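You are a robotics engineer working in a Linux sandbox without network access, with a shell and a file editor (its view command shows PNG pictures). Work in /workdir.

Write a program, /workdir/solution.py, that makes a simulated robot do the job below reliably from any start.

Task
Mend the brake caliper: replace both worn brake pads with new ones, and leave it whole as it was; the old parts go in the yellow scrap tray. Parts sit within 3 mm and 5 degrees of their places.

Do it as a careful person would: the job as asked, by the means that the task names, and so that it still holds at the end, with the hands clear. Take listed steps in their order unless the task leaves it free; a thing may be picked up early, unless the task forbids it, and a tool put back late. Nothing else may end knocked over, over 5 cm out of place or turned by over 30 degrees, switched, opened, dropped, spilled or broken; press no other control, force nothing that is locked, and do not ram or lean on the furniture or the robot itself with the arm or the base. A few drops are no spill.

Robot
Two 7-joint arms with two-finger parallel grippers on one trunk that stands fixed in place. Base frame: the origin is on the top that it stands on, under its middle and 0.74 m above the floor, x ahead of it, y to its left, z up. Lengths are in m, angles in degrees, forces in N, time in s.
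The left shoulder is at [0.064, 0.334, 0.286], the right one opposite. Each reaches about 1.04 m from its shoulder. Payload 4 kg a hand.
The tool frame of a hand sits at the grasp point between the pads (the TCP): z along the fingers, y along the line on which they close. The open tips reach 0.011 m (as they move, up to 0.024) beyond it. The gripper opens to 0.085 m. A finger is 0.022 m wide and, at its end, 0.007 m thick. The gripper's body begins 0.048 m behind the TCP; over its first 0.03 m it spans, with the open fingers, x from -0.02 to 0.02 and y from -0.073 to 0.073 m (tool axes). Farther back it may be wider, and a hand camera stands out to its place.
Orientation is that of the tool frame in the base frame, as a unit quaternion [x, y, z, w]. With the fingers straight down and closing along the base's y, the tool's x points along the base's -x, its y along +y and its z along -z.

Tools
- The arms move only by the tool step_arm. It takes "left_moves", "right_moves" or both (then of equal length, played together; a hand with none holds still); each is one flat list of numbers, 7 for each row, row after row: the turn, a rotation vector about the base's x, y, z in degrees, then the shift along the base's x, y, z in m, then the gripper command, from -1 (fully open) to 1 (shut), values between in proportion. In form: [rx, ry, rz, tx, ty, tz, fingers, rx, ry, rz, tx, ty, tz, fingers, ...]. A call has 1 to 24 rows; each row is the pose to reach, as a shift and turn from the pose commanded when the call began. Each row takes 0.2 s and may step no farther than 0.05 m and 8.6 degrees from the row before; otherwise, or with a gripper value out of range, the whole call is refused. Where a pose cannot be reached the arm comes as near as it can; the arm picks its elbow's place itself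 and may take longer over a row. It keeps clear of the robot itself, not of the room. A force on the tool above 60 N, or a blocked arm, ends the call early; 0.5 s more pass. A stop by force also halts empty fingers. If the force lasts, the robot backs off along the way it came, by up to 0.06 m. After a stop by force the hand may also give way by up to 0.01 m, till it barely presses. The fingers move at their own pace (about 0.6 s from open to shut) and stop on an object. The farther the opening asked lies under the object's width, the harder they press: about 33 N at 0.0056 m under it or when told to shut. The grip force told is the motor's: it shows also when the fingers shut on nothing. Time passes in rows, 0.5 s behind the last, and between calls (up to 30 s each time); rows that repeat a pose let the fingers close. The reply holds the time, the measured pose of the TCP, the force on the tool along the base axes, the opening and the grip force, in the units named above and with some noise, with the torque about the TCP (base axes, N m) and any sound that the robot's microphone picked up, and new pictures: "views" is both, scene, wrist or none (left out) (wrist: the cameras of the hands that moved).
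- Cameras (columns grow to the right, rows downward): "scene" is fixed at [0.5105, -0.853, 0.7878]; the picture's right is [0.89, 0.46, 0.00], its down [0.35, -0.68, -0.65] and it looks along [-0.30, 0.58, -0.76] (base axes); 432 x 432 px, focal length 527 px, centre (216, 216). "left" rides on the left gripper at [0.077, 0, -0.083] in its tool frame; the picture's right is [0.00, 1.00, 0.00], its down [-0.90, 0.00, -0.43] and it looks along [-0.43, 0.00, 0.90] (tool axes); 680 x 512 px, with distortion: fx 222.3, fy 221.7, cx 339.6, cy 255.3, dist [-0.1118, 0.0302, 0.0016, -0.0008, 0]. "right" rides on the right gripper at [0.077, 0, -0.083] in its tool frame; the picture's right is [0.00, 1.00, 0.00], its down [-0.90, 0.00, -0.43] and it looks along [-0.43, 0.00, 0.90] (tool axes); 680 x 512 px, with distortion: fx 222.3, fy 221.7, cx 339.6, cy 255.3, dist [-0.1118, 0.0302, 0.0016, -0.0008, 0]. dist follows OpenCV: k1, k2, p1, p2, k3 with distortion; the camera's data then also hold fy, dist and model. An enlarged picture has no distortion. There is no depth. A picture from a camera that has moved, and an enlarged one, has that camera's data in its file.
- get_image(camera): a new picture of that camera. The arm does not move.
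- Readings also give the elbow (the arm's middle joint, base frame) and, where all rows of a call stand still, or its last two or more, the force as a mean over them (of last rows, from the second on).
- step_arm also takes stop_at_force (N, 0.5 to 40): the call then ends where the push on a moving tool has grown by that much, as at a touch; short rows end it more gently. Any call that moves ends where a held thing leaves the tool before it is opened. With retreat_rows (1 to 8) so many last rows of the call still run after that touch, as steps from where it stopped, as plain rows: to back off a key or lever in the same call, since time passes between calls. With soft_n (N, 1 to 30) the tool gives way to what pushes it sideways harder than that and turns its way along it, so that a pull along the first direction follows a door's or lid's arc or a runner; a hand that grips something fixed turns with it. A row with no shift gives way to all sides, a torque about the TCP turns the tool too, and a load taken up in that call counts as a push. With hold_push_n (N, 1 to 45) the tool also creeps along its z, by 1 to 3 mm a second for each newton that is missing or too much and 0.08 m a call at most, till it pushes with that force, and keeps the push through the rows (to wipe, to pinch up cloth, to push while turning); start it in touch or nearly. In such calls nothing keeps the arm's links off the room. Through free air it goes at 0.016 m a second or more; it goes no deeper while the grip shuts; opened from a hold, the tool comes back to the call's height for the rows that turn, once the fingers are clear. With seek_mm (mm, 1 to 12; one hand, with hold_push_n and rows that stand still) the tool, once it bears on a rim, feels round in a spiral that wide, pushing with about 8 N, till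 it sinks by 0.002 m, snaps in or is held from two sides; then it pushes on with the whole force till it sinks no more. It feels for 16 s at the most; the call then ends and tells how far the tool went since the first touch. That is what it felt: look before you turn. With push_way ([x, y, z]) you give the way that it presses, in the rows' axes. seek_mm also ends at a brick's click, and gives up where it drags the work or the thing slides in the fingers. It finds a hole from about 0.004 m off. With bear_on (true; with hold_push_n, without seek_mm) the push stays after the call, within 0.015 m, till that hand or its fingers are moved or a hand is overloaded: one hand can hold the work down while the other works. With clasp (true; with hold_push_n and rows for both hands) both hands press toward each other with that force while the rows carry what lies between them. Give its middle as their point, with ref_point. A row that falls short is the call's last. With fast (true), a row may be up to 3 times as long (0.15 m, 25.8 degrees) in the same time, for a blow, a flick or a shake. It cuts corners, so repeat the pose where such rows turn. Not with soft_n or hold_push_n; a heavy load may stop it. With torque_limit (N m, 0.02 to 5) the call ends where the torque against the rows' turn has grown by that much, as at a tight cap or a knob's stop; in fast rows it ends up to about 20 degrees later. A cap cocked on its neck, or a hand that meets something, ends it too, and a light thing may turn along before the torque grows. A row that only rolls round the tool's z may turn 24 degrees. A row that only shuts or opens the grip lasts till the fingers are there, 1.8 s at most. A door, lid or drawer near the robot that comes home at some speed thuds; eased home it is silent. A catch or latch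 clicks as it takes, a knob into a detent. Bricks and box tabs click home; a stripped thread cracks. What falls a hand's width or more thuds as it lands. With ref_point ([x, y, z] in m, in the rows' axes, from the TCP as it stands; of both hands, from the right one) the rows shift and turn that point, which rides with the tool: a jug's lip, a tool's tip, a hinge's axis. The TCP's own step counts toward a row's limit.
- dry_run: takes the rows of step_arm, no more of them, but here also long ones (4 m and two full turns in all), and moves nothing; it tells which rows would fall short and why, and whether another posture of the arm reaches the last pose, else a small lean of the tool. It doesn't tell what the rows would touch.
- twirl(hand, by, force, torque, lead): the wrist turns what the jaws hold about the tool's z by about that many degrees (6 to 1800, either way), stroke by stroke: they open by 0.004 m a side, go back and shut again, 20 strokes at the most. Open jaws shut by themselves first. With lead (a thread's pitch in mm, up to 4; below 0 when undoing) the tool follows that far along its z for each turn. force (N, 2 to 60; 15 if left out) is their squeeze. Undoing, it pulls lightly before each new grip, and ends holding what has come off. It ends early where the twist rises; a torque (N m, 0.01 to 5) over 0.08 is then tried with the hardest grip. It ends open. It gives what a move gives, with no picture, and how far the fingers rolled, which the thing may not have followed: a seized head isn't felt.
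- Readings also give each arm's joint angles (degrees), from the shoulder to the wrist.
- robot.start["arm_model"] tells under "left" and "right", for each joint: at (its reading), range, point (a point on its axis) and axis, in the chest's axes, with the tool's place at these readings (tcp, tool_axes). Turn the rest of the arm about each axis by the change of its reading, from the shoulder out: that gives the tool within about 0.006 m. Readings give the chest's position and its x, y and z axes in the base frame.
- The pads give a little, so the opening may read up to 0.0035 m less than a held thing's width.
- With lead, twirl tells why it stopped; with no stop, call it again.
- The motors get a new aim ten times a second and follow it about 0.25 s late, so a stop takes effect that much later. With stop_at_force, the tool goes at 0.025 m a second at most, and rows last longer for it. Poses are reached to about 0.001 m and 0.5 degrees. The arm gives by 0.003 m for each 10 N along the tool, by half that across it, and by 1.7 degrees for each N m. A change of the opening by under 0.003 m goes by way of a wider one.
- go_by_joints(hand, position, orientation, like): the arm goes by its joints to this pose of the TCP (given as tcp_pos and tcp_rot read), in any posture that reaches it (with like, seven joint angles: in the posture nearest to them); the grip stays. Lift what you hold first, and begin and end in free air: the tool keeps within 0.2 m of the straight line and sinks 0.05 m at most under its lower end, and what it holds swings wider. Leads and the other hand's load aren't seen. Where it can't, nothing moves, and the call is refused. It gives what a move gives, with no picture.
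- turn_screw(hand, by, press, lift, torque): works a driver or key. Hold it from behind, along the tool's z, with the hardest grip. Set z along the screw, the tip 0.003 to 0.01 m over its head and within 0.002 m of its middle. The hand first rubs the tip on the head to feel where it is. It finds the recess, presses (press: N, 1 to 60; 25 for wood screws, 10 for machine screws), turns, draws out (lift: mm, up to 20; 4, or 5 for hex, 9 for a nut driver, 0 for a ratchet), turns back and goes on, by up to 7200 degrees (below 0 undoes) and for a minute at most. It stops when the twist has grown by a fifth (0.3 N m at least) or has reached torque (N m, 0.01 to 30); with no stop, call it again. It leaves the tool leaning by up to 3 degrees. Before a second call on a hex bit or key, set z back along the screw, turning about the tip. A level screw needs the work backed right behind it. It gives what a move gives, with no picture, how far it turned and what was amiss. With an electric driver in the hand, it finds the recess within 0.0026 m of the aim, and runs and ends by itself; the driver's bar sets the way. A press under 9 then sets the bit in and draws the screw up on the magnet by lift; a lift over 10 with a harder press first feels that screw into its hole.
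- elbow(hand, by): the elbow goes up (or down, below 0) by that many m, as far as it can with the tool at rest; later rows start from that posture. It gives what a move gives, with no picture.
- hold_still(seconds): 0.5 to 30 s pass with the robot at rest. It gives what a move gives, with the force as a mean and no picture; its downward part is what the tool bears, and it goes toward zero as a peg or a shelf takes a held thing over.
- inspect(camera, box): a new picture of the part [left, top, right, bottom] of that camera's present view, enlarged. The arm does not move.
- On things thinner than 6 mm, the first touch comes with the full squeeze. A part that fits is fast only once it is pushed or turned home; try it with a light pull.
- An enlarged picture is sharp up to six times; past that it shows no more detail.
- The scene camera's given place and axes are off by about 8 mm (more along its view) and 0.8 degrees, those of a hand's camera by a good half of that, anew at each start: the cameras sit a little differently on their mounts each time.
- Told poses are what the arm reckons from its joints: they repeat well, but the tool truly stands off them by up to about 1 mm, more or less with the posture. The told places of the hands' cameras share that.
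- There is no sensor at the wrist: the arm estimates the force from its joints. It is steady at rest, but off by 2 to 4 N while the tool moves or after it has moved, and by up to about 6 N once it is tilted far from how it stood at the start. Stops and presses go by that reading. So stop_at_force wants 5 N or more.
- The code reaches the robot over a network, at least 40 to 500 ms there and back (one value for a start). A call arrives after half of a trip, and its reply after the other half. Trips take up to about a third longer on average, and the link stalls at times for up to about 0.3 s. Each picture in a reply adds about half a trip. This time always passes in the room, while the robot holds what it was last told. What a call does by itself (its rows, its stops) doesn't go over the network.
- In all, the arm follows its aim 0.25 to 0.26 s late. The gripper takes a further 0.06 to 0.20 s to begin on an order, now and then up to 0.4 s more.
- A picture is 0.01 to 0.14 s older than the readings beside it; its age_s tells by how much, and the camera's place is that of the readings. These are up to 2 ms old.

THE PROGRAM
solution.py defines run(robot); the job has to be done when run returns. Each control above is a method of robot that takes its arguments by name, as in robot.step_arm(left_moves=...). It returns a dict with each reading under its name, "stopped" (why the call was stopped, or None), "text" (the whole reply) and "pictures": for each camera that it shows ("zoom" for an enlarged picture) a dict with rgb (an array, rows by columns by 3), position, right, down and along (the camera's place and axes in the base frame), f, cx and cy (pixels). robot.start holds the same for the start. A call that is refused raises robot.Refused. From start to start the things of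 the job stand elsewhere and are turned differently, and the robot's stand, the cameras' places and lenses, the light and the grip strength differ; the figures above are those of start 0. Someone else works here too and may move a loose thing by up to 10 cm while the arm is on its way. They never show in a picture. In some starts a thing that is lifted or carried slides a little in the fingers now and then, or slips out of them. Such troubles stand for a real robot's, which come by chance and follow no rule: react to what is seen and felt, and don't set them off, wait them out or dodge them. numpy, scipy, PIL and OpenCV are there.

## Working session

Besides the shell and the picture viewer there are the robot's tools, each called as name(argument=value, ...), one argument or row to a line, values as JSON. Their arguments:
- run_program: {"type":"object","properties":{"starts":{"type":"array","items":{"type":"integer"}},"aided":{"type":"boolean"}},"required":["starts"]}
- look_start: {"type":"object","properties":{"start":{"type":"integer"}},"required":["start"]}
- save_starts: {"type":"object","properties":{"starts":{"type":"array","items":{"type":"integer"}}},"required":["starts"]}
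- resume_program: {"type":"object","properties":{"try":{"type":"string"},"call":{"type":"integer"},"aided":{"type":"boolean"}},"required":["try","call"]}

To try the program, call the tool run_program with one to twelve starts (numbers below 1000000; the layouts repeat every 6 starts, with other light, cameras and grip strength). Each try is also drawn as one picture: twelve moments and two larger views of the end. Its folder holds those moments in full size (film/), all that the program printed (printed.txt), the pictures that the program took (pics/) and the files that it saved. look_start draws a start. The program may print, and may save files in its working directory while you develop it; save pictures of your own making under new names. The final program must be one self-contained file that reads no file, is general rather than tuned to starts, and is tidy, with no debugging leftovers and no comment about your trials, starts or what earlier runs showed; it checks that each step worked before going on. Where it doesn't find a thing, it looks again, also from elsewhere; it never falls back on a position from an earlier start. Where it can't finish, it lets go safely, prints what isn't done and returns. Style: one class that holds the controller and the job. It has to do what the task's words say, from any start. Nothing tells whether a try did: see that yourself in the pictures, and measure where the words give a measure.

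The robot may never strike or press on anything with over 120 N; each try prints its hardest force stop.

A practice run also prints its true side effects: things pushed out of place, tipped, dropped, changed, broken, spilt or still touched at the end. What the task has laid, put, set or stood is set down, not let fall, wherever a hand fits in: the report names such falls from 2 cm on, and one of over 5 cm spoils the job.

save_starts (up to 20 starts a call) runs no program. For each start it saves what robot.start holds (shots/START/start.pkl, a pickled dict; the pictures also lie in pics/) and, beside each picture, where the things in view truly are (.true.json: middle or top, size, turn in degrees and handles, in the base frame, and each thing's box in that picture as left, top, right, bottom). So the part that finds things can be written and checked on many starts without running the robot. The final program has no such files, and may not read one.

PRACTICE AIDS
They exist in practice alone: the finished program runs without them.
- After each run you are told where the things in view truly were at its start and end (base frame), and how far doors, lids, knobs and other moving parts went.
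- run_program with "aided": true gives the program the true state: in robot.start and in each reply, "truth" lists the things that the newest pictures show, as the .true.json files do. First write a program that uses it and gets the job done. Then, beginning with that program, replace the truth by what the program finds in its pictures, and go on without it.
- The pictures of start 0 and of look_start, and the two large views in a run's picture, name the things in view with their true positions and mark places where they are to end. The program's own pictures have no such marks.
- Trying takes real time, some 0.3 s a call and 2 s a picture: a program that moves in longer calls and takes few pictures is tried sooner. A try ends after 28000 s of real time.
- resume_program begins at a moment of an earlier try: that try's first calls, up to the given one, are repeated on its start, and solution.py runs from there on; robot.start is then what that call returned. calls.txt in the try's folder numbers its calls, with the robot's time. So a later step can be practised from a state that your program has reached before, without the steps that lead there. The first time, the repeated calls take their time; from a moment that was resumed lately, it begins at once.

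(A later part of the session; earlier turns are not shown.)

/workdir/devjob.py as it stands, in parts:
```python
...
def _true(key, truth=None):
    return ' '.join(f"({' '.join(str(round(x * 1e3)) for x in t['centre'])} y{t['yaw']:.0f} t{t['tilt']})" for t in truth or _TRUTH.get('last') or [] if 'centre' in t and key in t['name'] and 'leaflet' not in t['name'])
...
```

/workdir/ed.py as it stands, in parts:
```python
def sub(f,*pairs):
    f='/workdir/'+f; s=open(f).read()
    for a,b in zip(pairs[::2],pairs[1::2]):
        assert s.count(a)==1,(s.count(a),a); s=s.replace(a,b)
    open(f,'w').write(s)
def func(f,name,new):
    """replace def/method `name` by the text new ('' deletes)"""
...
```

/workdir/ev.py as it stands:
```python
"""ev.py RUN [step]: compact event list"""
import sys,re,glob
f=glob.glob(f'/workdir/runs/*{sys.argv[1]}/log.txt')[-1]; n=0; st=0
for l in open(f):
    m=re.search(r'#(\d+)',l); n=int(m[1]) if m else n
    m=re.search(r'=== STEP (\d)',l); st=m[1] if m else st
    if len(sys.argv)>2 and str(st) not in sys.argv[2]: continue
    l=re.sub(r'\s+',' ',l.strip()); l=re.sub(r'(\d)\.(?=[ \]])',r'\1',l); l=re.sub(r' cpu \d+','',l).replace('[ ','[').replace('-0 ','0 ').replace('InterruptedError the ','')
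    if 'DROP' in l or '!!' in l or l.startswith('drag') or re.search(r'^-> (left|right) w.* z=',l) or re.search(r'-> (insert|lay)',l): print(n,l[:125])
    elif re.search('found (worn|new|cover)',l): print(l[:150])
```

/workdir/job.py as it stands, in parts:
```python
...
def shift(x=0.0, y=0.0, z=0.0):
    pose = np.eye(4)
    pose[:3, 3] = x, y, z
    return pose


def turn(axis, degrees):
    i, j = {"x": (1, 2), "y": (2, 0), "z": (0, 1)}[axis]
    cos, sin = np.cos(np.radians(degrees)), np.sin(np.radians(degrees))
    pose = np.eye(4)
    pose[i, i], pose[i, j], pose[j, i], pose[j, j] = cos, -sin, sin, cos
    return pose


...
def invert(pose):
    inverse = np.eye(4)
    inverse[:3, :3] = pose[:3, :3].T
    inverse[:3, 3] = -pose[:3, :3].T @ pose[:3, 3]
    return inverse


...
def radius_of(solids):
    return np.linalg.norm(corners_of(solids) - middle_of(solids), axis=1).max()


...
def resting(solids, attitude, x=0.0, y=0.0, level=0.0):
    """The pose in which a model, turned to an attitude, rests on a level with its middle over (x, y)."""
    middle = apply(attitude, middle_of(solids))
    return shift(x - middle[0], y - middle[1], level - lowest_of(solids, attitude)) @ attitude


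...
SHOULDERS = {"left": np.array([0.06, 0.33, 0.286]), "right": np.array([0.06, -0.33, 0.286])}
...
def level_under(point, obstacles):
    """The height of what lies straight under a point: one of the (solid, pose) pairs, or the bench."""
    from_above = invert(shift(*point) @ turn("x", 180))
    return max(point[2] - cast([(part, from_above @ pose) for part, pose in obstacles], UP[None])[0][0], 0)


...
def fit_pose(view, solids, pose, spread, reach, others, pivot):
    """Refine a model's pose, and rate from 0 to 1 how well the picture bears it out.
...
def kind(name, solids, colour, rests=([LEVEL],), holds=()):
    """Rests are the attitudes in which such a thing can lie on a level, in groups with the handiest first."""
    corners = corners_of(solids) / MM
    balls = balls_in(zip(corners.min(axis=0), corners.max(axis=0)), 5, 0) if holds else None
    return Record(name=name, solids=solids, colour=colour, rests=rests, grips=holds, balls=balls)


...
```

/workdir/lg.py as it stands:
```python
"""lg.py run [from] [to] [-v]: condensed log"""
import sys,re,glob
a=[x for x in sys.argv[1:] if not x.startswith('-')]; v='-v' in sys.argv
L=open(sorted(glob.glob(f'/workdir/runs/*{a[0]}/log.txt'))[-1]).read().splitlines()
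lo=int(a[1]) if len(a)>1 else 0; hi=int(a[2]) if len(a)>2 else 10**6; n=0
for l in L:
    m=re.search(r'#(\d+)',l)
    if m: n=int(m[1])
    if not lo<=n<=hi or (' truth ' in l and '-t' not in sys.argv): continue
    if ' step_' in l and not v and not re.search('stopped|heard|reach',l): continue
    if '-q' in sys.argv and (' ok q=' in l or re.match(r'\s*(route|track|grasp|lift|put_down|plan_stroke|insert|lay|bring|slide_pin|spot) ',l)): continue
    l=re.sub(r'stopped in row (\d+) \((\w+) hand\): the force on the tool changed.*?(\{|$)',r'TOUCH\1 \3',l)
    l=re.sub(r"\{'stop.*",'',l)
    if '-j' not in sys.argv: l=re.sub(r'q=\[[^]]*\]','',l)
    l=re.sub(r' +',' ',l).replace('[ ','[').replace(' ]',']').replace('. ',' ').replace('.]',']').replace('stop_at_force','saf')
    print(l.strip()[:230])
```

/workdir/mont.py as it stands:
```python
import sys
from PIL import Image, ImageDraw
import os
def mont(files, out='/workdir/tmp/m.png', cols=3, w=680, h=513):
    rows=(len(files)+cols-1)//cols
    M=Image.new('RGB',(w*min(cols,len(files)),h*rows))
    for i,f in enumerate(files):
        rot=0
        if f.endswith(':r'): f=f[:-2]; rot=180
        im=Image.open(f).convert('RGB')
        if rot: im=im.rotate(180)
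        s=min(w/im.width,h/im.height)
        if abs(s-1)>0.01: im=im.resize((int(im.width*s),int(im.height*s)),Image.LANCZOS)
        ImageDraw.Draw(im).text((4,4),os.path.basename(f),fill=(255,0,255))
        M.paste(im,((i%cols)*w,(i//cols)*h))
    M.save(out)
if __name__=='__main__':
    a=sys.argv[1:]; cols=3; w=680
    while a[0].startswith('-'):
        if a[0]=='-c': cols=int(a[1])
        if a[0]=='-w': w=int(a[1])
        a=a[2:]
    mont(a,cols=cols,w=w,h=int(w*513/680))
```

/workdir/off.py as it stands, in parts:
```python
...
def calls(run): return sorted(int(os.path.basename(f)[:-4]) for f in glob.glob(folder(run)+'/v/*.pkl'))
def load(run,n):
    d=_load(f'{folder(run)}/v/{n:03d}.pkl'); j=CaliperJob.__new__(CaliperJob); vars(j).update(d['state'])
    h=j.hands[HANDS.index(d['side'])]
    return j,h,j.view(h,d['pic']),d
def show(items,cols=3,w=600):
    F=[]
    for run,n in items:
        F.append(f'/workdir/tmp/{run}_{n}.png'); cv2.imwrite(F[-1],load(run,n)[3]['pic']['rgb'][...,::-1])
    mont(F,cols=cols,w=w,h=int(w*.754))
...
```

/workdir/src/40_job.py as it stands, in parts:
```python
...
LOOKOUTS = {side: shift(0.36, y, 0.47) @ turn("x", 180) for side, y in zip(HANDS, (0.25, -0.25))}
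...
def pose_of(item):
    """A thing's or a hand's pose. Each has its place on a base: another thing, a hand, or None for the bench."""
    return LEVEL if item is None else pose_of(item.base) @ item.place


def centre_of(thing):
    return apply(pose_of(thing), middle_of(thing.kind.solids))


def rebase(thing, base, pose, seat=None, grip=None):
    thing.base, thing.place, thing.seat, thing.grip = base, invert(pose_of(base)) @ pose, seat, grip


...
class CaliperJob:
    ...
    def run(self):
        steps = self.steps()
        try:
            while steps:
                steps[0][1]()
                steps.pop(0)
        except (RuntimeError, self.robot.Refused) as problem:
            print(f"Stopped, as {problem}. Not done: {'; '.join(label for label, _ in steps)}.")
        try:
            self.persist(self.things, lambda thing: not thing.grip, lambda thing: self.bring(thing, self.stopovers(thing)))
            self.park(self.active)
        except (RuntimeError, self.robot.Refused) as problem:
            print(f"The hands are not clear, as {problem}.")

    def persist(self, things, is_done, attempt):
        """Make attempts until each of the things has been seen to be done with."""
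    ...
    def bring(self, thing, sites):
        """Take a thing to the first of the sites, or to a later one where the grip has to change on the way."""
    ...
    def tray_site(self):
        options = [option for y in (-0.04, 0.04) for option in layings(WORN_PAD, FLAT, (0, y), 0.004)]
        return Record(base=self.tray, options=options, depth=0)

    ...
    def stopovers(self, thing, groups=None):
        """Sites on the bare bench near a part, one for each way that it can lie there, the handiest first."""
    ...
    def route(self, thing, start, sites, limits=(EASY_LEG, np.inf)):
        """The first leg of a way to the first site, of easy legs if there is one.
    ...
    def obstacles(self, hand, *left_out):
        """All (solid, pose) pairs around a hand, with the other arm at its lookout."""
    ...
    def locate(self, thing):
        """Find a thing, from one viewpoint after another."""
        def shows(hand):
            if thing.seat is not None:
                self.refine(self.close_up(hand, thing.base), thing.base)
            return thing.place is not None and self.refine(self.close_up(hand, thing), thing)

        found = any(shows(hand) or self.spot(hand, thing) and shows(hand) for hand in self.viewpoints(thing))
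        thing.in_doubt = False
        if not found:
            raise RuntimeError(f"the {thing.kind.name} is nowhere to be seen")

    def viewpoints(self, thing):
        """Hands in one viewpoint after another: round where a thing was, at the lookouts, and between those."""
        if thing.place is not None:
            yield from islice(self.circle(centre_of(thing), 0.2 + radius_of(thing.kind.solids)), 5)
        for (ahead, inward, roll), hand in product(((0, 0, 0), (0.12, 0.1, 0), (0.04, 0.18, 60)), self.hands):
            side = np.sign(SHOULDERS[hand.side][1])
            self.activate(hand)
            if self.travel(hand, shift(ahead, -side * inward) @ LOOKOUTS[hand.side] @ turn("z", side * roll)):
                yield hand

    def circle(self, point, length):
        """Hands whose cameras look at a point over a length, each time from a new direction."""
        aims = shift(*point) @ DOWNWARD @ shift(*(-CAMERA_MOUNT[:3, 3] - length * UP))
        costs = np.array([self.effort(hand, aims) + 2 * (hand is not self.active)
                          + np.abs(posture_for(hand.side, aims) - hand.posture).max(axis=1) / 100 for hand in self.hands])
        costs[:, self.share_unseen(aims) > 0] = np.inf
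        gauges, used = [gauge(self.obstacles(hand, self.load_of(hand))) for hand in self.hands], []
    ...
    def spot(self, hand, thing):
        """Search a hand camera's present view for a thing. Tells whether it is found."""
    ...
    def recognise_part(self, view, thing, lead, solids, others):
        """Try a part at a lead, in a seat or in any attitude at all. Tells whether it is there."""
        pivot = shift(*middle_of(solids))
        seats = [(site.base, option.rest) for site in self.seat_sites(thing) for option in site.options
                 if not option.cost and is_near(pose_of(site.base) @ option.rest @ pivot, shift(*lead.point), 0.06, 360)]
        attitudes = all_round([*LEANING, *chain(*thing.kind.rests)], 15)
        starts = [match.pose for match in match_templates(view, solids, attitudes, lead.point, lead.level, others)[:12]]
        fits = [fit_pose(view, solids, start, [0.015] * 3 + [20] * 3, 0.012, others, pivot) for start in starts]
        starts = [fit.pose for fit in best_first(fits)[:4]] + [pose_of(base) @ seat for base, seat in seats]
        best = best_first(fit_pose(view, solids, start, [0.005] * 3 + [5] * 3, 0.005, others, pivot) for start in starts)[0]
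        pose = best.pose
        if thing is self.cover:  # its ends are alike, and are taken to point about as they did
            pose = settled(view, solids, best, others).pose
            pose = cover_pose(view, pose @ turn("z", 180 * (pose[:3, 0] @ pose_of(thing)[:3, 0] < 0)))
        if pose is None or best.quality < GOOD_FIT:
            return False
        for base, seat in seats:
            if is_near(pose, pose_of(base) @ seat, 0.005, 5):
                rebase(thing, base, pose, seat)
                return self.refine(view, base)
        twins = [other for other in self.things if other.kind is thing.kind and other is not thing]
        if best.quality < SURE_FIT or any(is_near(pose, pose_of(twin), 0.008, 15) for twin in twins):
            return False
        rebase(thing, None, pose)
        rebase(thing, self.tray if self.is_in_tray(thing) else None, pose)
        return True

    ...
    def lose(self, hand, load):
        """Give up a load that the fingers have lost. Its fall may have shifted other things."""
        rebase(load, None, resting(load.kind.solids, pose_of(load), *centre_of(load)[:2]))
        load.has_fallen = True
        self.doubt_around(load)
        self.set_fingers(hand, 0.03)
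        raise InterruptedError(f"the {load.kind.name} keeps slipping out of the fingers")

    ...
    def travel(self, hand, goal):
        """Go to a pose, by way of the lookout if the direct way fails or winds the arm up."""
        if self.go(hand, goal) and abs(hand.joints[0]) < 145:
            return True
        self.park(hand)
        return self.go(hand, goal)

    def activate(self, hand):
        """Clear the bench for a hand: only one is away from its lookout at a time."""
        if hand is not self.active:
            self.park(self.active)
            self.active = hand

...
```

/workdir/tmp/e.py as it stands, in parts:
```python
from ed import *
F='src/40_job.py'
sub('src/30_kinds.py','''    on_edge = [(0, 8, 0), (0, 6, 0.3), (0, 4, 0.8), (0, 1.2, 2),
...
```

run_program(
  starts=[54,56,57,58,59,60,61,62,113,117,118,119],
  aided=true,
)

```text
start 54: the program ran to its end; ended at 616 s after 357 calls; force stops 0; side effects: none; picture: runs/034_start54/film.png
truly, at the start (base frame, m): brake caliper middle [0.228, -0.302, 0.056], turned 95.0 degrees; new brake pad middle [0.249, -0.606, 0.039], turned 80.0 degrees; new brake pad middle [0.16, -0.592, 0.039], turned 80.0 degrees; pad pin middle [0.241, -0.322, 0.098], turned 95.0 degrees; pad pin middle [0.237, -0.28, 0.098], turned 95.0 degrees; dust cover middle [0.228, -0.302, 0.116], turned 95.0 degrees; yellow scrap tray top [0.233, -0.022, 0.004], turned 57.0 degrees; yellow scrap tray middle [0.233, -0.022, 0.02], turned 57.0 degrees
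truly, at the end (base frame, m): brake caliper middle [0.228, -0.302, 0.056], turned 95.0 degrees; new brake pad middle [0.222, -0.302, 0.09], turned 95.0 degrees; new brake pad middle [0.235, -0.301, 0.09], turned -85.0 degrees; pad pin middle [0.241, -0.321, 0.098], turned 96.0 degrees; pad pin middle [0.237, -0.28, 0.098], turned 95.0 degrees; dust cover middle [0.228, -0.302, 0.116], turned 96.0 degrees; worn brake pad middle [0.265, -0.043, 0.007], turned 56.0 degrees; worn brake pad middle [0.201, -0.002, 0.007], turned 57.0 degrees; yellow scrap tray top [0.233, -0.022, 0.004], turned 57.0 degrees

start 56: the program ran to its end; ended at 460 s after 255 calls; force stops 0; side effects: none; picture: runs/034_start56/film.png
truly, at the start (base frame, m): brake caliper middle [0.207, 0.28, 0.056], turned -66.0 degrees; new brake pad middle [0.12, 0.556, 0.039], turned -90.0 degrees; new brake pad middle [0.21, 0.555, 0.039], turned -90.0 degrees; pad pin middle [0.188, 0.295, 0.098], turned -66.0 degrees; pad pin middle [0.205, 0.257, 0.098], turned -66.0 degrees; dust cover middle [0.207, 0.28, 0.116], turned -66.0 degrees; yellow scrap tray top [0.185, 0.01, 0.004], turned -110.0 degrees; brake caliper leaflet middle [0.472, 0.195, 0.133], turned -103.0 degrees; yellow scrap tray middle [0.185, 0.01, 0.02], turned -110.0 degrees; brake pad board middle [0.173, 0.556, 0.016], turned -90.0 degrees
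truly, at the end (base frame, m): brake caliper middle [0.207, 0.28, 0.056], turned -66.0 degrees; new brake pad middle [0.212, 0.283, 0.09], turned -66.0 degrees; new brake pad middle [0.201, 0.277, 0.09], turned 114.0 degrees; pad pin middle [0.188, 0.295, 0.098], turned -66.0 degrees; pad pin middle [0.205, 0.257, 0.098], turned -66.0 degrees; dust cover middle [0.207, 0.28, 0.116], turned -66.0 degrees; worn brake pad middle [0.15, 0.024, 0.007], turned 101.0 degrees; worn brake pad middle [0.223, -0.004, 0.007], turned -50.0 degrees; yellow scrap tray top [0.185, 0.01, 0.004], turned -110.0 degrees; brake caliper leaflet middle [0.472, 0.195, 0.133], turned -103.0 degrees

start 57: the program ran to its end; ended at 440 s after 234 calls; force stops 0; side effects: none; picture: runs/034_start57/film.png
truly, at the start (base frame, m): brake caliper middle [0.32, 0.211, 0.056], turned 169.0 degrees; new brake pad middle [0.559, 0.261, 0.039], turned -171.0 degrees; new brake pad middle [0.572, 0.172, 0.039], turned -171.0 degrees; pad pin middle [0.344, 0.218, 0.098], turned 169.0 degrees; pad pin middle [0.302, 0.226, 0.098], turned 169.0 degrees; dust cover middle [0.32, 0.211, 0.116], turned 169.0 degrees; yellow scrap tray top [0.064, 0.166, 0.004], turned 178.0 degrees; brake caliper leaflet middle [0.319, -0.088, 0.133], turned 174.0 degrees; brake pad board middle [0.567, 0.209, 0.016], turned -171.0 degrees
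truly, at the end (base frame, m): brake caliper middle [0.32, 0.211, 0.056], turned 169.0 degrees; new brake pad middle [0.321, 0.218, 0.09], turned -11.0 degrees; new brake pad middle [0.319, 0.205, 0.09], turned 169.0 degrees; pad pin middle [0.344, 0.218, 0.098], turned 169.0 degrees; pad pin middle [0.302, 0.226, 0.098], turned 169.0 degrees; dust cover middle [0.32, 0.211, 0.116], turned 169.0 degrees; worn brake pad middle [0.067, 0.205, 0.007], turned -123.0 degrees; worn brake pad middle [0.059, 0.128, 0.007], turned -122.0 degrees; yellow scrap tray top [0.063, 0.166, 0.004], turned 178.0 degrees; brake caliper leaflet middle [0.319, -0.088, 0.133], turned 174.0 degrees

start 58: the program ran to its end; ended at 526 s after 258 calls; force stops 0; side effects: none; picture: runs/034_start58/film.png
truly, at the start (base frame, m): brake caliper middle [0.208, -0.311, 0.056], turned 83.0 degrees; new brake pad middle [0.26, -0.584, 0.039], turned 87.0 degrees; new brake pad middle [0.17, -0.579, 0.039], turned 87.0 degrees; pad pin middle [0.216, -0.333, 0.098], turned 83.0 degrees; pad pin middle [0.221, -0.291, 0.098], turned 83.0 degrees; dust cover middle [0.208, -0.311, 0.116], turned 83.0 degrees; yellow scrap tray top [0.206, -0.013, 0.004], turned 84.0 degrees; brake pad board middle [0.207, -0.581, 0.016], turned 87.0 degrees
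truly, at the end (base frame, m): brake caliper middle [0.208, -0.311, 0.056], turned 83.0 degrees; new brake pad middle [0.201, -0.31, 0.09], turned 83.0 degrees; new brake pad middle [0.214, -0.311, 0.09], turned -97.0 degrees; pad pin middle [0.216, -0.333, 0.098], turned 84.0 degrees; pad pin middle [0.221, -0.291, 0.098], turned 83.0 degrees; dust cover middle [0.208, -0.311, 0.116], turned 83.0 degrees; worn brake pad middle [0.168, -0.009, 0.007], turned -96.0 degrees; worn brake pad middle [0.246, -0.016, 0.007], turned -126.0 degrees; yellow scrap tray top [0.206, -0.013, 0.004], turned 84.0 degrees

start 59: the program ran to its end; ended at 489 s after 284 calls; force stops 0; side effects: none; picture: runs/034_start59/film.png
truly, at the start (base frame, m): brake caliper middle [0.204, 0.25, 0.056], turned -98.0 degrees; new brake pad middle [0.111, 0.536, 0.039], turned -86.0 degrees; new brake pad middle [0.201, 0.542, 0.039], turned -86.0 degrees; pad pin middle [0.196, 0.273, 0.098], turned -98.0 degrees; pad pin middle [0.19, 0.231, 0.098], turned -98.0 degrees; dust cover middle [0.204, 0.25, 0.116], turned -98.0 degrees; yellow scrap tray top [0.195, -0.015, 0.004], turned -88.0 degrees; brake caliper leaflet middle [0.462, 0.219, 0.133], turned -87.0 degrees; yellow scrap tray middle [0.195, -0.015, 0.02], turned -88.0 degrees; brake pad board middle [0.164, 0.539, 0.016], turned -86.0 degrees
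truly, at the end (base frame, m): brake caliper middle [0.204, 0.25, 0.056], turned -98.0 degrees; new brake pad middle [0.21, 0.249, 0.09], turned -99.0 degrees; new brake pad middle [0.197, 0.251, 0.09], turned 82.0 degrees; pad pin middle [0.196, 0.273, 0.098], turned -98.0 degrees; pad pin middle [0.19, 0.231, 0.098], turned -98.0 degrees; dust cover middle [0.204, 0.25, 0.116], turned -98.0 degrees; worn brake pad middle [0.158, -0.015, 0.007], turned 122.0 degrees; worn brake pad middle [0.237, -0.014, 0.007], turned -58.0 degrees; yellow scrap tray top [0.195, -0.015, 0.004], turned -88.0 degrees; brake caliper leaflet middle [0.462, 0.219, 0.133], turned -87.0 degrees

start 60: the program ran to its end; ended at 385 s after 233 calls; force stops 0; side effects: none; picture: runs/034_start60/film.png
truly, at the start (base frame, m): brake caliper middle [0.228, -0.302, 0.056], turned 95.0 degrees; new brake pad middle [0.249, -0.607, 0.039], turned 80.0 degrees; new brake pad middle [0.16, -0.592, 0.039], turned 80.0 degrees; pad pin middle [0.241, -0.322, 0.098], turned 95.0 degrees; pad pin middle [0.237, -0.28, 0.098], turned 95.0 degrees; dust cover middle [0.228, -0.302, 0.116], turned 95.0 degrees; yellow scrap tray top [0.233, -0.022, 0.004], turned 57.0 degrees; yellow scrap tray middle [0.233, -0.022, 0.02], turned 57.0 degrees
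truly, at the end (base frame, m): brake caliper middle [0.228, -0.302, 0.056], turned 95.0 degrees; new brake pad middle [0.222, -0.302, 0.09], turned 95.0 degrees; new brake pad middle [0.234, -0.301, 0.09], turned -85.0 degrees; pad pin middle [0.241, -0.322, 0.098], turned 96.0 degrees; pad pin middle [0.237, -0.28, 0.098], turned 95.0 degrees; dust cover middle [0.228, -0.302, 0.116], turned 96.0 degrees; worn brake pad middle [0.265, -0.043, 0.007], turned 56.0 degrees; worn brake pad middle [0.201, -0.002, 0.007], turned 56.0 degrees; yellow scrap tray top [0.233, -0.023, 0.004], turned 57.0 degrees

start 61: the program ran to its end; ended at 559 s after 300 calls; force stops 0; side effects: none; picture: runs/034_start61/film.png
truly, at the start (base frame, m): brake caliper middle [0.201, 0.264, 0.056], turned -98.0 degrees; new brake pad middle [0.114, 0.557, 0.039], turned -103.0 degrees; new brake pad middle [0.201, 0.537, 0.039], turned -103.0 degrees; pad pin middle [0.193, 0.286, 0.098], turned -98.0 degrees; pad pin middle [0.187, 0.245, 0.098], turned -98.0 degrees; dust cover middle [0.201, 0.264, 0.116], turned -98.0 degrees; yellow scrap tray top [0.232, 0.002, 0.004], turned -119.0 degrees; brake caliper leaflet middle [0.483, 0.207, 0.133], turned -89.0 degrees; yellow scrap tray middle [0.232, 0.002, 0.02], turned -119.0 degrees
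truly, at the end (base frame, m): brake caliper middle [0.201, 0.264, 0.056], turned -98.0 degrees; new brake pad middle [0.207, 0.262, 0.09], turned -98.0 degrees; new brake pad middle [0.195, 0.265, 0.09], turned 82.0 degrees; pad pin middle [0.193, 0.286, 0.098], turned -98.0 degrees; pad pin middle [0.187, 0.244, 0.098], turned -98.0 degrees; dust cover middle [0.201, 0.264, 0.116], turned -98.0 degrees; worn brake pad middle [0.198, 0.023, 0.007], turned 120.0 degrees; worn brake pad middle [0.265, -0.019, 0.007], turned 121.0 degrees; yellow scrap tray top [0.232, 0.002, 0.004], turned -119.0 degrees; brake caliper leaflet middle [0.483, 0.207, 0.133], turned -89.0 degrees

start 62: the program ran to its end; ended at 450 s after 258 calls; force stops 0; side effects: none; picture: runs/034_start62/film.png
truly, at the start (base frame, m): brake caliper middle [0.207, 0.28, 0.056], turned -66.0 degrees; new brake pad middle [0.12, 0.556, 0.039], turned -90.0 degrees; new brake pad middle [0.21, 0.555, 0.039], turned -90.0 degrees; pad pin middle [0.188, 0.295, 0.098], turned -66.0 degrees; pad pin middle [0.205, 0.257, 0.098], turned -66.0 degrees; dust cover middle [0.207, 0.28, 0.116], turned -66.0 degrees; yellow scrap tray top [0.185, 0.01, 0.004], turned -110.0 degrees; brake caliper leaflet middle [0.472, 0.195, 0.133], turned -103.0 degrees; yellow scrap tray middle [0.185, 0.01, 0.02], turned -110.0 degrees; brake pad board middle [0.173, 0.556, 0.016], turned -90.0 degrees
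truly, at the end (base frame, m): brake caliper middle [0.207, 0.28, 0.056], turned -66.0 degrees; new brake pad middle [0.213, 0.283, 0.09], turned -66.0 degrees; new brake pad middle [0.201, 0.278, 0.09], turned 114.0 degrees; pad pin middle [0.188, 0.295, 0.098], turned -65.0 degrees; pad pin middle [0.205, 0.257, 0.098], turned -66.0 degrees; dust cover middle [0.207, 0.28, 0.116], turned -66.0 degrees; worn brake pad middle [0.151, 0.023, 0.007], turned 100.0 degrees; worn brake pad middle [0.226, -0.001, 0.007], turned -49.0 degrees; yellow scrap tray top [0.185, 0.01, 0.004], turned -110.0 degrees; brake caliper leaflet middle [0.472, 0.195, 0.133], turned -103.0 degrees

start 113: the program ran to its end; ended at 449 s after 266 calls; force stops 0; side effects: none; picture: runs/034_start113/film.png
truly, at the start (base frame, m): brake caliper middle [0.204, 0.25, 0.056], turned -98.0 degrees; new brake pad middle [0.111, 0.536, 0.039], turned -86.0 degrees; new brake pad middle [0.201, 0.542, 0.039], turned -86.0 degrees; pad pin middle [0.196, 0.273, 0.098], turned -98.0 degrees; pad pin middle [0.19, 0.231, 0.098], turned -98.0 degrees; dust cover middle [0.204, 0.25, 0.116], turned -98.0 degrees; yellow scrap tray top [0.195, -0.015, 0.004], turned -88.0 degrees; brake caliper leaflet middle [0.462, 0.219, 0.133], turned -87.0 degrees; yellow scrap tray middle [0.195, -0.015, 0.02], turned -88.0 degrees; teal t-shirt middle [0.515, 0.892, 0.038], its own corners (two of the hem, then the upper outer ends) [[0.387, 0.941, 0.006], [0.457, 0.784, 0.006], [0.534, 0.811, 0.018], [0.478, 0.945, 0.005]], the middle of its top edge [0.558, 0.81, 0.008], 13% lying open; washing basket middle [0.393, 0.884, 0.043], turned -90.0 degrees; brake pad board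 middle [0.164, 0.539, 0.016], turned -86.0 degrees; teal t-shirt middle [0.263, 0.882, 0.04], its own corners (two of the hem, then the upper outer ends) [[0.328, 0.902, 0.006], [0.316, 0.912, 0.006], [0.348, 0.877, 0.005], [0.299, 0.997, 0.044]], the middle of its top edge [0.215, 0.914, 0.08], 12% lying open
truly, at the end (base frame, m): brake caliper middle [0.204, 0.25, 0.056], turned -98.0 degrees; new brake pad middle [0.111, 0.536, 0.039], turned -86.0 degrees; new brake pad middle [0.201, 0.542, 0.039], turned -86.0 degrees; pad pin middle [0.156, 0.278, 0.096], turned -99.0 degrees; pad pin middle [0.151, 0.237, 0.096], turned -99.0 degrees; dust cover middle [0.062, 0.159, 0.01], turned -30.0 degrees; worn brake pad middle [0.157, -0.015, 0.007], turned 32.0 degrees; worn brake pad middle [0.206, 0.253, 0.092], turned 177.0 degrees; yellow scrap tray top [0.196, -0.013, 0.004], turned -88.0 degrees; brake caliper leaflet middle [0.462, 0.219, 0.133], turned -87.0 degrees
Stopped, as the worn pad is nowhere to be seen. Not done: lay the worn pads in the scrap tray; set the new pads in; push the pins home; put the cover back on; check the scrap tray.

start 117: the program ran to its end; ended at 781 s after 440 calls; force stops 0; side effects: none; picture: runs/034_start117/film.png
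truly, at the start (base frame, m): brake caliper middle [0.32, 0.211, 0.056], turned 169.0 degrees; new brake pad middle [0.559, 0.261, 0.039], turned -171.0 degrees; new brake pad middle [0.572, 0.172, 0.039], turned -171.0 degrees; pad pin middle [0.344, 0.218, 0.098], turned 169.0 degrees; pad pin middle [0.302, 0.226, 0.098], turned 169.0 degrees; dust cover middle [0.32, 0.211, 0.116], turned 169.0 degrees; yellow scrap tray top [0.064, 0.166, 0.004], turned 178.0 degrees; brake caliper leaflet middle [0.319, -0.088, 0.133], turned 174.0 degrees; brake pad board middle [0.567, 0.209, 0.016], turned -171.0 degrees; yellow scrap tray middle [0.064, 0.166, 0.02], turned 178.0 degrees
truly, at the end (base frame, m): brake caliper middle [0.32, 0.211, 0.056], turned 169.0 degrees; new brake pad middle [0.319, 0.205, 0.09], turned 169.0 degrees; new brake pad middle [0.322, 0.217, 0.09], turned -11.0 degrees; pad pin middle [0.343, 0.218, 0.098], turned 169.0 degrees; pad pin middle [0.302, 0.226, 0.098], turned 169.0 degrees; dust cover middle [0.32, 0.211, 0.116], turned -11.0 degrees; worn brake pad middle [0.064, 0.203, 0.007], turned -152.0 degrees; worn brake pad middle [0.062, 0.124, 0.007], turned -93.0 degrees; yellow scrap tray top [0.061, 0.164, 0.004], turned 178.0 degrees; brake caliper leaflet middle [0.319, -0.088, 0.133], turned 174.0 degrees

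start 118: the program ran to its end; ended at 832 s after 407 calls; force stops 0; side effects: none; picture: runs/034_start118/film.png
truly, at the start (base frame, m): brake caliper middle [0.208, -0.311, 0.056], turned 83.0 degrees; new brake pad middle [0.26, -0.584, 0.039], turned 87.0 degrees; new brake pad middle [0.17, -0.579, 0.039], turned 87.0 degrees; pad pin middle [0.216, -0.333, 0.098], turned 83.0 degrees; pad pin middle [0.221, -0.292, 0.098], turned 83.0 degrees; dust cover middle [0.208, -0.311, 0.116], turned 83.0 degrees; yellow scrap tray top [0.206, -0.013, 0.004], turned 84.0 degrees; brake pad board middle [0.207, -0.581, 0.016], turned 87.0 degrees
truly, at the end (base frame, m): brake caliper middle [0.208, -0.311, 0.056], turned 83.0 degrees; new brake pad middle [0.214, -0.311, 0.09], turned -97.0 degrees; new brake pad middle [0.201, -0.31, 0.09], turned 83.0 degrees; pad pin middle [0.216, -0.332, 0.098], turned 83.0 degrees; pad pin middle [0.221, -0.291, 0.098], turned 84.0 degrees; dust cover middle [0.208, -0.311, 0.116], turned 84.0 degrees; worn brake pad middle [0.167, -0.008, 0.007], turned -96.0 degrees; worn brake pad middle [0.244, -0.015, 0.007], turned 143.0 degrees; yellow scrap tray top [0.203, -0.011, 0.004], turned 83.0 degrees

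start 119: the program ran to its end; ended at 1658 s after 856 calls; force stops 0; side effects: none; picture: runs/034_start119/film.png
truly, at the start (base frame, m): brake caliper middle [0.204, 0.25, 0.056], turned -98.0 degrees; new brake pad middle [0.111, 0.536, 0.039], turned -86.0 degrees; new brake pad middle [0.201, 0.542, 0.039], turned -86.0 degrees; pad pin middle [0.196, 0.273, 0.098], turned -98.0 degrees; pad pin middle [0.19, 0.231, 0.098], turned -98.0 degrees; dust cover middle [0.204, 0.25, 0.116], turned -98.0 degrees; yellow scrap tray top [0.195, -0.015, 0.004], turned -88.0 degrees; brake caliper leaflet middle [0.462, 0.219, 0.133], turned -87.0 degrees; yellow scrap tray middle [0.195, -0.015, 0.02], turned -88.0 degrees; brake pad board middle [0.164, 0.539, 0.016], turned -86.0 degrees
truly, at the end (base frame, m): brake caliper middle [0.204, 0.25, 0.056], turned -98.0 degrees; new brake pad middle [0.197, 0.251, 0.09], turned 82.0 degrees; new brake pad middle [0.21, 0.249, 0.09], turned -99.0 degrees; pad pin middle [0.196, 0.272, 0.098], turned -98.0 degrees; pad pin middle [0.19, 0.231, 0.098], turned -98.0 degrees; dust cover middle [0.204, 0.25, 0.116], turned -98.0 degrees; worn brake pad middle [0.157, -0.014, 0.007], turned 151.0 degrees; worn brake pad middle [0.237, -0.007, 0.007], turned 62.0 degrees; yellow scrap tray top [0.197, -0.01, 0.004], turned -89.0 degrees; brake caliper leaflet middle [0.463, 0.218, 0.133], turned -87.0 degrees
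```

```bash
cd /workdir; for s in 54 56 57 58 59 60 61 62; do echo "== $s"; python3 ev.py 034_start$s | grep -v -- "-> \(left\|right\)" ; done; echo == 113; python3 ev.py 034_start113 3 | tail -6; grep "best worn" runs/034_start113/log.txt | tail -14 | cut -c1-170
```

```text
== 54
136 !! new pad keeps slipping out of the fingers
#144 found new pad q=0.88 [212 -599 23] up [1 -92 -39] TRUE (213 -600 25 y79 t112) (160 -592 39 y80 t1)
202 !! new pad keeps slipping out of the fingers
#215 found new pad q=0.98 [277 -430 3] up [0 100 4] TRUE (222 -302 90 y95 t1) (277 -430 5 y160 t90)
241 !! new pad is not seen where it should be
#246 found new pad q=0.96 [348 -378 3] up [0 100 1] TRUE (222 -302 90 y95 t1) (349 -378 5 y-43 t90)
== 56
136 !! new pad keeps slipping out of the fingers
#147 found new pad q=0.88 [205 286 130] up [18 16 97] TRUE (208 285 132 y-67 t14) (210 555 39 y-90 t1)
== 57
== 58
52 !! cover keeps sliding in the fingers
== 59
== 60
== 61
== 62
108 !! worn pad is not seen where it should be
== 113
172 -> left w=22 cost=0.3 z=[-42 6 -91] to scrap tray [-13 -18 6] up [0 -87 50] z [-49 -30 -82]
182 ** DROP worn pad from [202.4 229.3 191.8]
185 !! worn pad keeps slipping out of the fingers
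238 !! RuntimeError the worn pad is nowhere to be seen
238 !! InterruptedError no hand can get at the worn pad
#264 found worn pad q=0.82 [206 253 91] up [-100 -2 1] TRUE (157 -15 7 y32 t90) (206 253 92 y177 t90)
   #196 best worn pad q=0.43 [201. 237. 120.] up [ 72.  23. -65.]  cpu 7 TRUE (206 253 92 y177 t90)
   #201 best worn pad q=0.43 [210. 256. 132.] up [ 1. 25. 97.]  cpu 6 TRUE (157 -15 7 y32 t90) (206 253 92 y177 t90)
   #214 best worn pad q=0.34 [197. 250.  88.] up [ -5.   5. 100.]  cpu 7 TRUE (157 -15 7 y32 t90) (206 253 92 y177 t90)
   #238 best worn pad q=0.61 [209. 247. 101.] up [-100.   -0.   -5.]  cpu 7 TRUE (157 -15 7 y32 t90) (206 253 92 y177 t90)
   #249 best worn pad q=0.66 [200. 263.  88.] up [ 97. -21.  13.]  cpu 7 TRUE (157 -15 7 y32 t90) (206 253 92 y177 t90)
   #254 best worn pad q=0.46 [197. 240. 125.] up [ 0. 33. 94.]  cpu 7 TRUE (157 -15 7 y32 t90) (206 253 92 y177 t90)
```

```bash
cd /workdir && python3 lg.py 034_start113 185 240 -v 2>/dev/null | grep -v "step_\|hold_" | cut -c1-120 | head -50; python3 - <<'E' 2>/dev/null
from off import *
C=[n for n in calls('034_start113') if 185<n<240]; print(C)
show([('034_start113',n) for n in (195,196,200,201,206,213,214,219,238)],w=560)
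E
```

```text
!! InterruptedError the worn pad keeps slipping out of the fingers
locate caliper
#188 refine caliper ok q=0.83 cm=0.89 q0=0.83 d=[0.9 1.3 -0.6 0.2 -0.1 -0.1] place=[204.7 249.5 -0.2 0.3 -0.3 -98.2]
locate cover
#191 refine cover ok q=0.88 cm=0.99 q0=0.88 d=[0.3 -0.5 -0.1 -0.3 -0.1 -0] place=[61.6 157.9 0.9 -0.2 -1.3 -30.3]
locate worn pad
#194 refine worn pad FAIL q=0.00 cm=0.02 q0=0.00 d=[-0 0 0.1 -0.4 0.1 -0.2] place=[201.6 205 6.9 -8 10 64.1]
spot left worn pad
-> spot False cpu 7
#196 best worn pad q=0.43 [201 237 120] up [72 23 -65] cpu 7 TRUE (206 253 92 y177 t90)
#199 refine worn pad FAIL q=0.00 cm=0.00 q0=0.00 d=[0 0 0 0 0 0] place=[201.6 205 6.9 -8 10 64.1]
spot left worn pad
-> spot False cpu 6
#201 best worn pad q=0.43 [210 256 132] up [1 25 97] cpu 6 TRUE (157 -15 7 y32 t90) (206 253 92 y177 t90)
#204 refine worn pad FAIL q=0.05 cm=0.15 q0=0.05 d=[1.6 -1.3 2.6 -0.2 1.2 0.5] place=[201.6 205 6.9 -8 10 64.1]
spot left worn pad
-> spot False cpu 0
#208 refine worn pad FAIL q=0.00 cm=0.00 q0=0.00 d=[8.1 -7.4 7.2 1.3 -12.1 0.4] place=[201.6 205 6.9 -8 10 64.1]
spot left worn pad
-> spot False cpu 0
#212 refine worn pad FAIL q=0.00 cm=0.00 q0=0.00 d=[0 0 0 0 0 0] place=[201.6 205 6.9 -8 10 64.1]
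spot left worn pad
-> spot False cpu 7
#214 best worn pad q=0.34 [197 250 88] up [-5 5 100] cpu 7 TRUE (157 -15 7 y32 t90) (206 253 92 y177 t90)
#216 refine worn pad FAIL q=0.00 cm=0.02 q0=0.00 d=[0 0 0 0 0 0] place=[201.6 205 6.9 -8 10 64.1]
spot left worn pad
-> spot False cpu 0
#220 refine worn pad FAIL q=0.02 cm=0.07 q0=0.00 d=[0.4 -7.2 5.5 1.4 -12.1 -0] place=[201.6 205 6.9 -8 10 64.1]
spot right worn pad
-> spot False cpu 0
#224 refine worn pad FAIL q=0.00 cm=0.00 q0=0.00 d=[-0.1 -0 0 -0 0 0] place=[201.6 205 6.9 -8 10 64.1]
spot left worn pad
-> spot False cpu 0
#228 refine worn pad FAIL q=0.01 cm=0.02 q0=0.01 d=[-0 0.3 0.4 -0 0 -0] place=[201.6 205 6.9 -8 10 64.1]
spot right worn pad
-> spot False cpu 0
#232 refine worn pad FAIL q=0.00 cm=0.02 q0=0.00 d=[0 -0.1 -0.1 0 -0 0] place=[201.6 205 6.9 -8 10 64.1]
spot left worn pad
-> spot False cpu 0
#236 refine worn pad FAIL q=0.00 cm=0.00 q0=0.00 d=[-2.5 -0.1 -0.8 -0.1 0.4 0.1] place=[201.6 205 6.9 -8 10 64.1]
spot right worn pad
-> spot False cpu 7
#238 best worn pad q=0.61 [209 247 101] up [-100 -0 -5] cpu 7 TRUE (157 -15 7 y32 t90) (206 253 92 y177 t90)
!! RuntimeError the worn pad is nowhere to be seen
bring worn pad
route worn pad
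-> NO ROUTE cpu 3
!! InterruptedError no hand can get at the worn pad
locate caliper
[188, 191, 194, 195, 196, 199, 200, 201, 204, 205, 208, 209, 212, 213, 214, 216, 217, 220, 221, 224, 225, 228, 229, 232, 233, 236, 237, 238]
```

View /workdir/tmp/m.png

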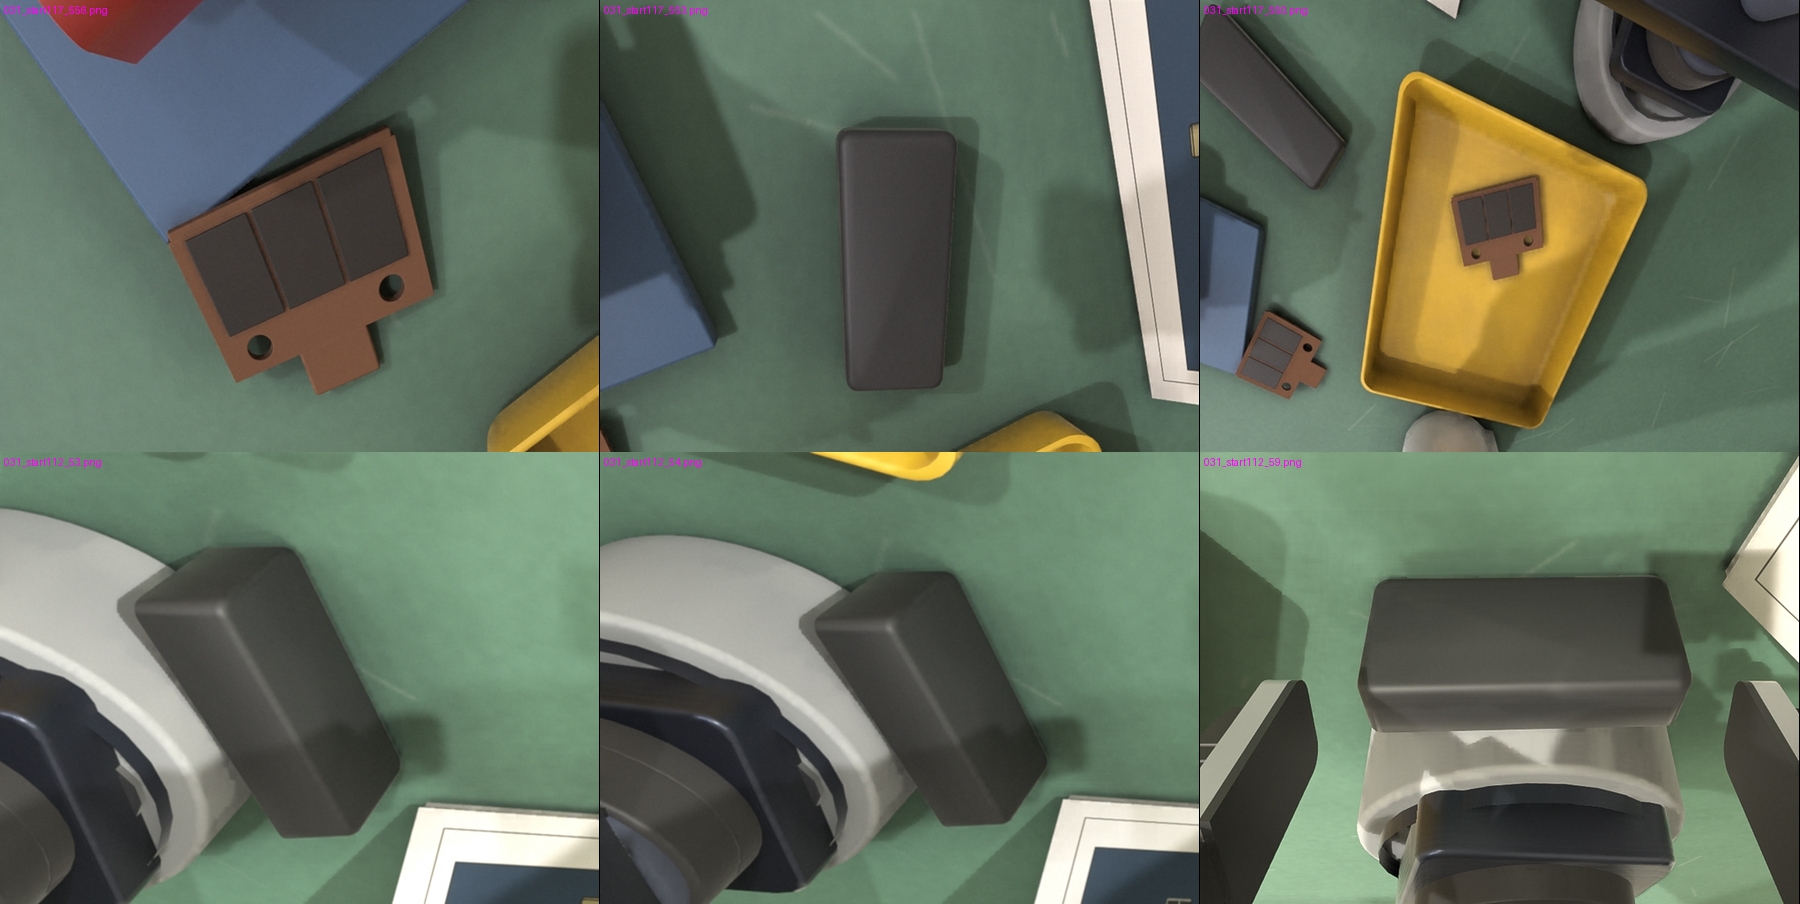

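```bash
cd /workdir && python3 - <<'E' 2>&1 | tail -3
from off import *
show([('034_start113',n) for n in (196,201,205,209,214,264)],w=480)
E
```

```text
(no output)
```

View /workdir/tmp/m.png

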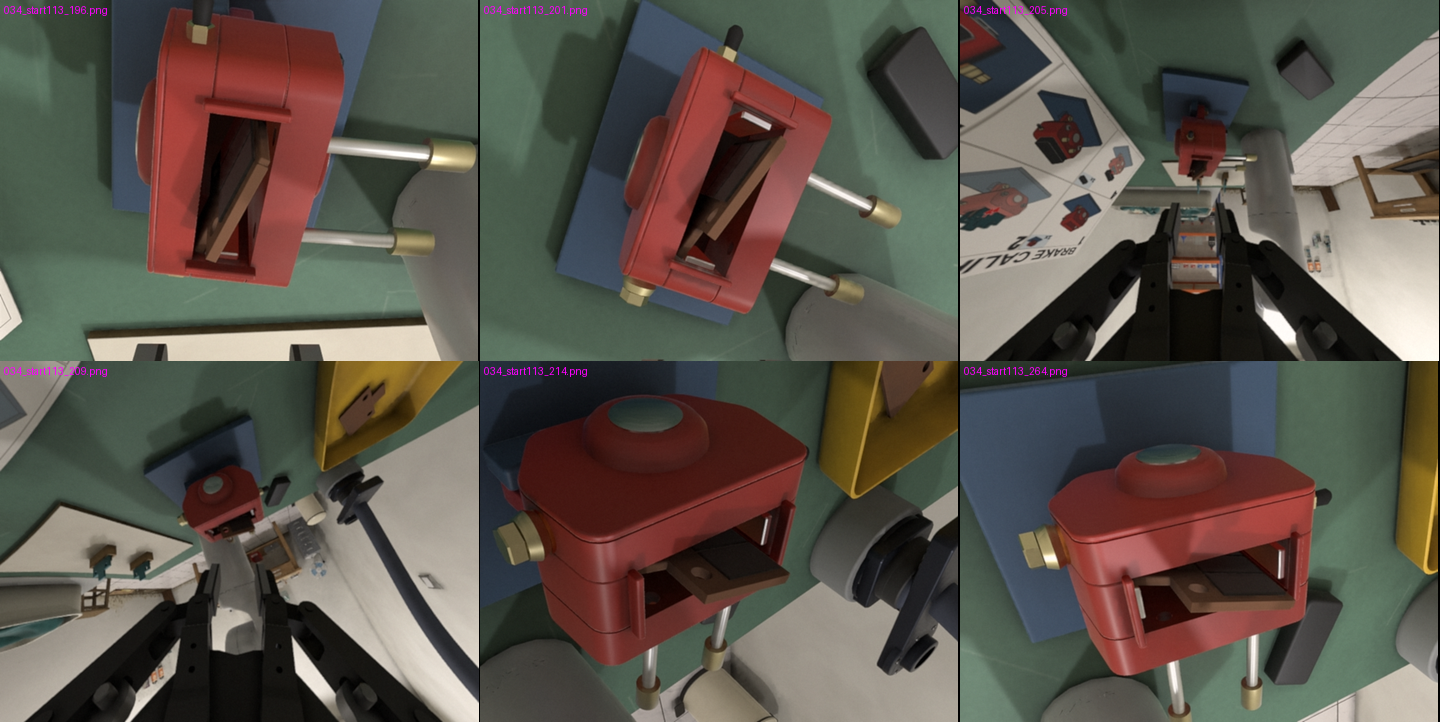

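```bash
cd /workdir && python3 - <<'E'
from ed import *
sub('src/40_job.py',
'''        fits = [fit_pose(view, solids, start, [0.015] * 3 + [20] * 3, 0.012, others, pivot) for start in starts]
''','''        starts += [pose_of(base) @ seat @ pivot @ shift(y=-0.005) @ turn("y", spin) @ invert(pivot)
                   for (base, seat), spin in product(seats, range(0, 360, 45)) if thing is not self.cover]
        fits = [fit_pose(view, solids, start, [0.015] * 3 + [20] * 3, 0.012, others, pivot) for start in starts]
''',
'''        rebase(load, None, resting(load.kind.solids, pose_of(load), *centre_of(load)[:2]))
''','''        level = level_under(centre_of(load), self.obstacles(hand, load))
        rebase(load, None, resting(load.kind.solids, pose_of(load), *centre_of(load)[:2], level))
''',
'''            self.persist(self.things, lambda thing: not thing.grip, lambda thing: self.bring(thing, self.stopovers(thing)))
''','''            held = [thing for thing in self.things if thing.grip]
            self.persist(held, lambda _: True, lambda thing: self.bring(thing, self.stopovers(thing)))
''')
func('src/40_job.py','viewpoints','''
    def viewpoints(self, thing):
        """Hands in one viewpoint after another: round where a thing was, high over the bench, round the fixtures."""
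        def around(target, count):
            if target.place is not None:
                yield from islice(self.circle(centre_of(target), 0.2 + radius_of(target.kind.solids)), count)

        yield from around(thing, 5)
        for (ahead, inward, roll), hand in product(((0, 0, 0), (0.12, 0.1, 0), (0.04, 0.18, 60)), self.hands):
            side = np.sign(SHOULDERS[hand.side][1])
            self.activate(hand)
            if self.travel(hand, shift(ahead, -side * inward) @ LOOKOUTS[hand.side] @ turn("z", side * roll)):
                yield hand
        for fixture in (self.caliper, self.board, self.tray):
            yield from around(fixture, 5)
''')
E
python3 build.py && cat >> off.py <<'E'
def respot(run,n,name,pick=0):
    """replay spot() from the wide view before call n with the saved zooms"""
    C=calls(run); k=C.index(n)
    w=next(x for x in C[k::-1] if np.any(load(run,x)[3]['pic'].get('dist',0)))
    j,h,v,d=load(run,w); j.active=h
    if not hasattr(j,'bystanders'): j.bystanders=[]
    T=[t for t in j.things if t.kind.name==name]; t=next((t for t in T if t.in_doubt),T[pick])
    Z=iter([load(run,x)[2] for x in C if w<x<=n]+[load(run,n)[2]]*3)
    j.wide_view=lambda h:v; j.zoom=lambda *a:next(Z); t0=time.process_time()
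    r=j.spot(h,t); print(run,n,r,(centre_of(t)*1e3).round(),(pose_of(t)[2,:3]*100).round(),'cpu %.0f'%(time.process_time()-t0),devjob._true(name.split()[0],load(run,n)[3]['truth']))
    return j,t
E
python3 - <<'E' 2>&1 | tail
from off import *
for n in (196,201,214,238,249,254,264): j,t=respot('034_start113',n,'worn pad')
j.setbacks=[]; leg=j.route(t,pose_of(t),[j.tray_site()]+j.stopovers(t)); print(leg and (leg.grip.width,leg.grip.cost))
E
python3 lg.py 034_start62 104 114 -v 2>/dev/null | cut -c1-150
```

```text
034_start113 196 False [204. 211.  36.] [-21.  -2.  98.] cpu 13 (206 253 92 y177 t90)
034_start113 201 False [204. 211.  36.] [-21.  -2.  98.] cpu 13 (157 -15 7 y32 t90) (206 253 92 y177 t90)
034_start113 214 True [205. 252.  91.] [-100.   -2.    1.] cpu 14 (157 -15 7 y32 t90) (206 253 92 y177 t90)
034_start113 238 False [204. 211.  36.] [-21.  -2.  98.] cpu 14 (157 -15 7 y32 t90) (206 253 92 y177 t90)
034_start113 249 True [186. 258.  86.] [ -2. -45.  89.] cpu 15 (157 -15 7 y32 t90) (206 253 92 y177 t90)
034_start113 254 False [204. 211.  36.] [-21.  -2.  98.] cpu 15 (157 -15 7 y32 t90) (206 253 92 y177 t90)
034_start113 264 True [205. 252.  91.] [-100.   -2.    1.] cpu 13 (157 -15 7 y32 t90) (206 253 92 y177 t90)
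None
#104 step_22 l t=165.8 p=[237.3 253.3 190.4] F=[0.1 0.6 0.0] gap=31.2
#105 step_5 l t=167.4 p=[218.4 285 204.5] F=[-0.5 1.1 0.2] gap=31.2
#106 step_9 l t=169.8 p=[218.1 286 163.1] F=[-0.6 0.4 1.4] gap=31.2 saf=15
#107 step_1 l t=170.6 p=[218.2 285.9 163.4] F=[-0.4 0.4 1.4] gap=31.2
#108 refine caliper ok q=0.82 cm=0.85 q0=0.82 d=[0.2 0.1 -0.3 0.1 -0.1 0.3] place=[205.6 280.1 0.2 -0.1 0 -65.9]
#108 refine worn pad FAIL q=0.45 cm=0.43 q0=0.45 d=[0.1 -0.7 -0.2 -0.6 -0.1 -0.2] place=[-0 -9.2 60 0 0 180]
!! InterruptedError the worn pad is not seen where it should be
locate worn pad
#109 step_8 l t=173.9 p=[174.8 314.8 263] F=[0.8 0.3 0.5] gap=31.2
#110 hold_0 r t=175.0 p=[360.3 -250.2 469.8] F=[0.1 0.7 0.1] gap=85.3 seconds=0.5
#111 refine caliper ok q=0.88 cm=0.84 q0=0.88 d=[-1.1 0.3 -0.3 0.2 0.1 -0.2] place=[205.5 281.2 -0.1 0.2 0 -66.2]
#112 refine worn pad FAIL q=0.45 cm=0.51 q0=0.45 d=[0.1 0.6 -1.2 0.5 -0.1 0] place=[-0 -9.2 60 0 0 180]
spot left worn pad
-> spot False cpu 8
#114 best worn pad q=0.56 [208 278 132] up [-94 33 -6] caliper cpu 8 TRUE (151 23 7 y100 t90) (199 277 90 y114 t0)
```

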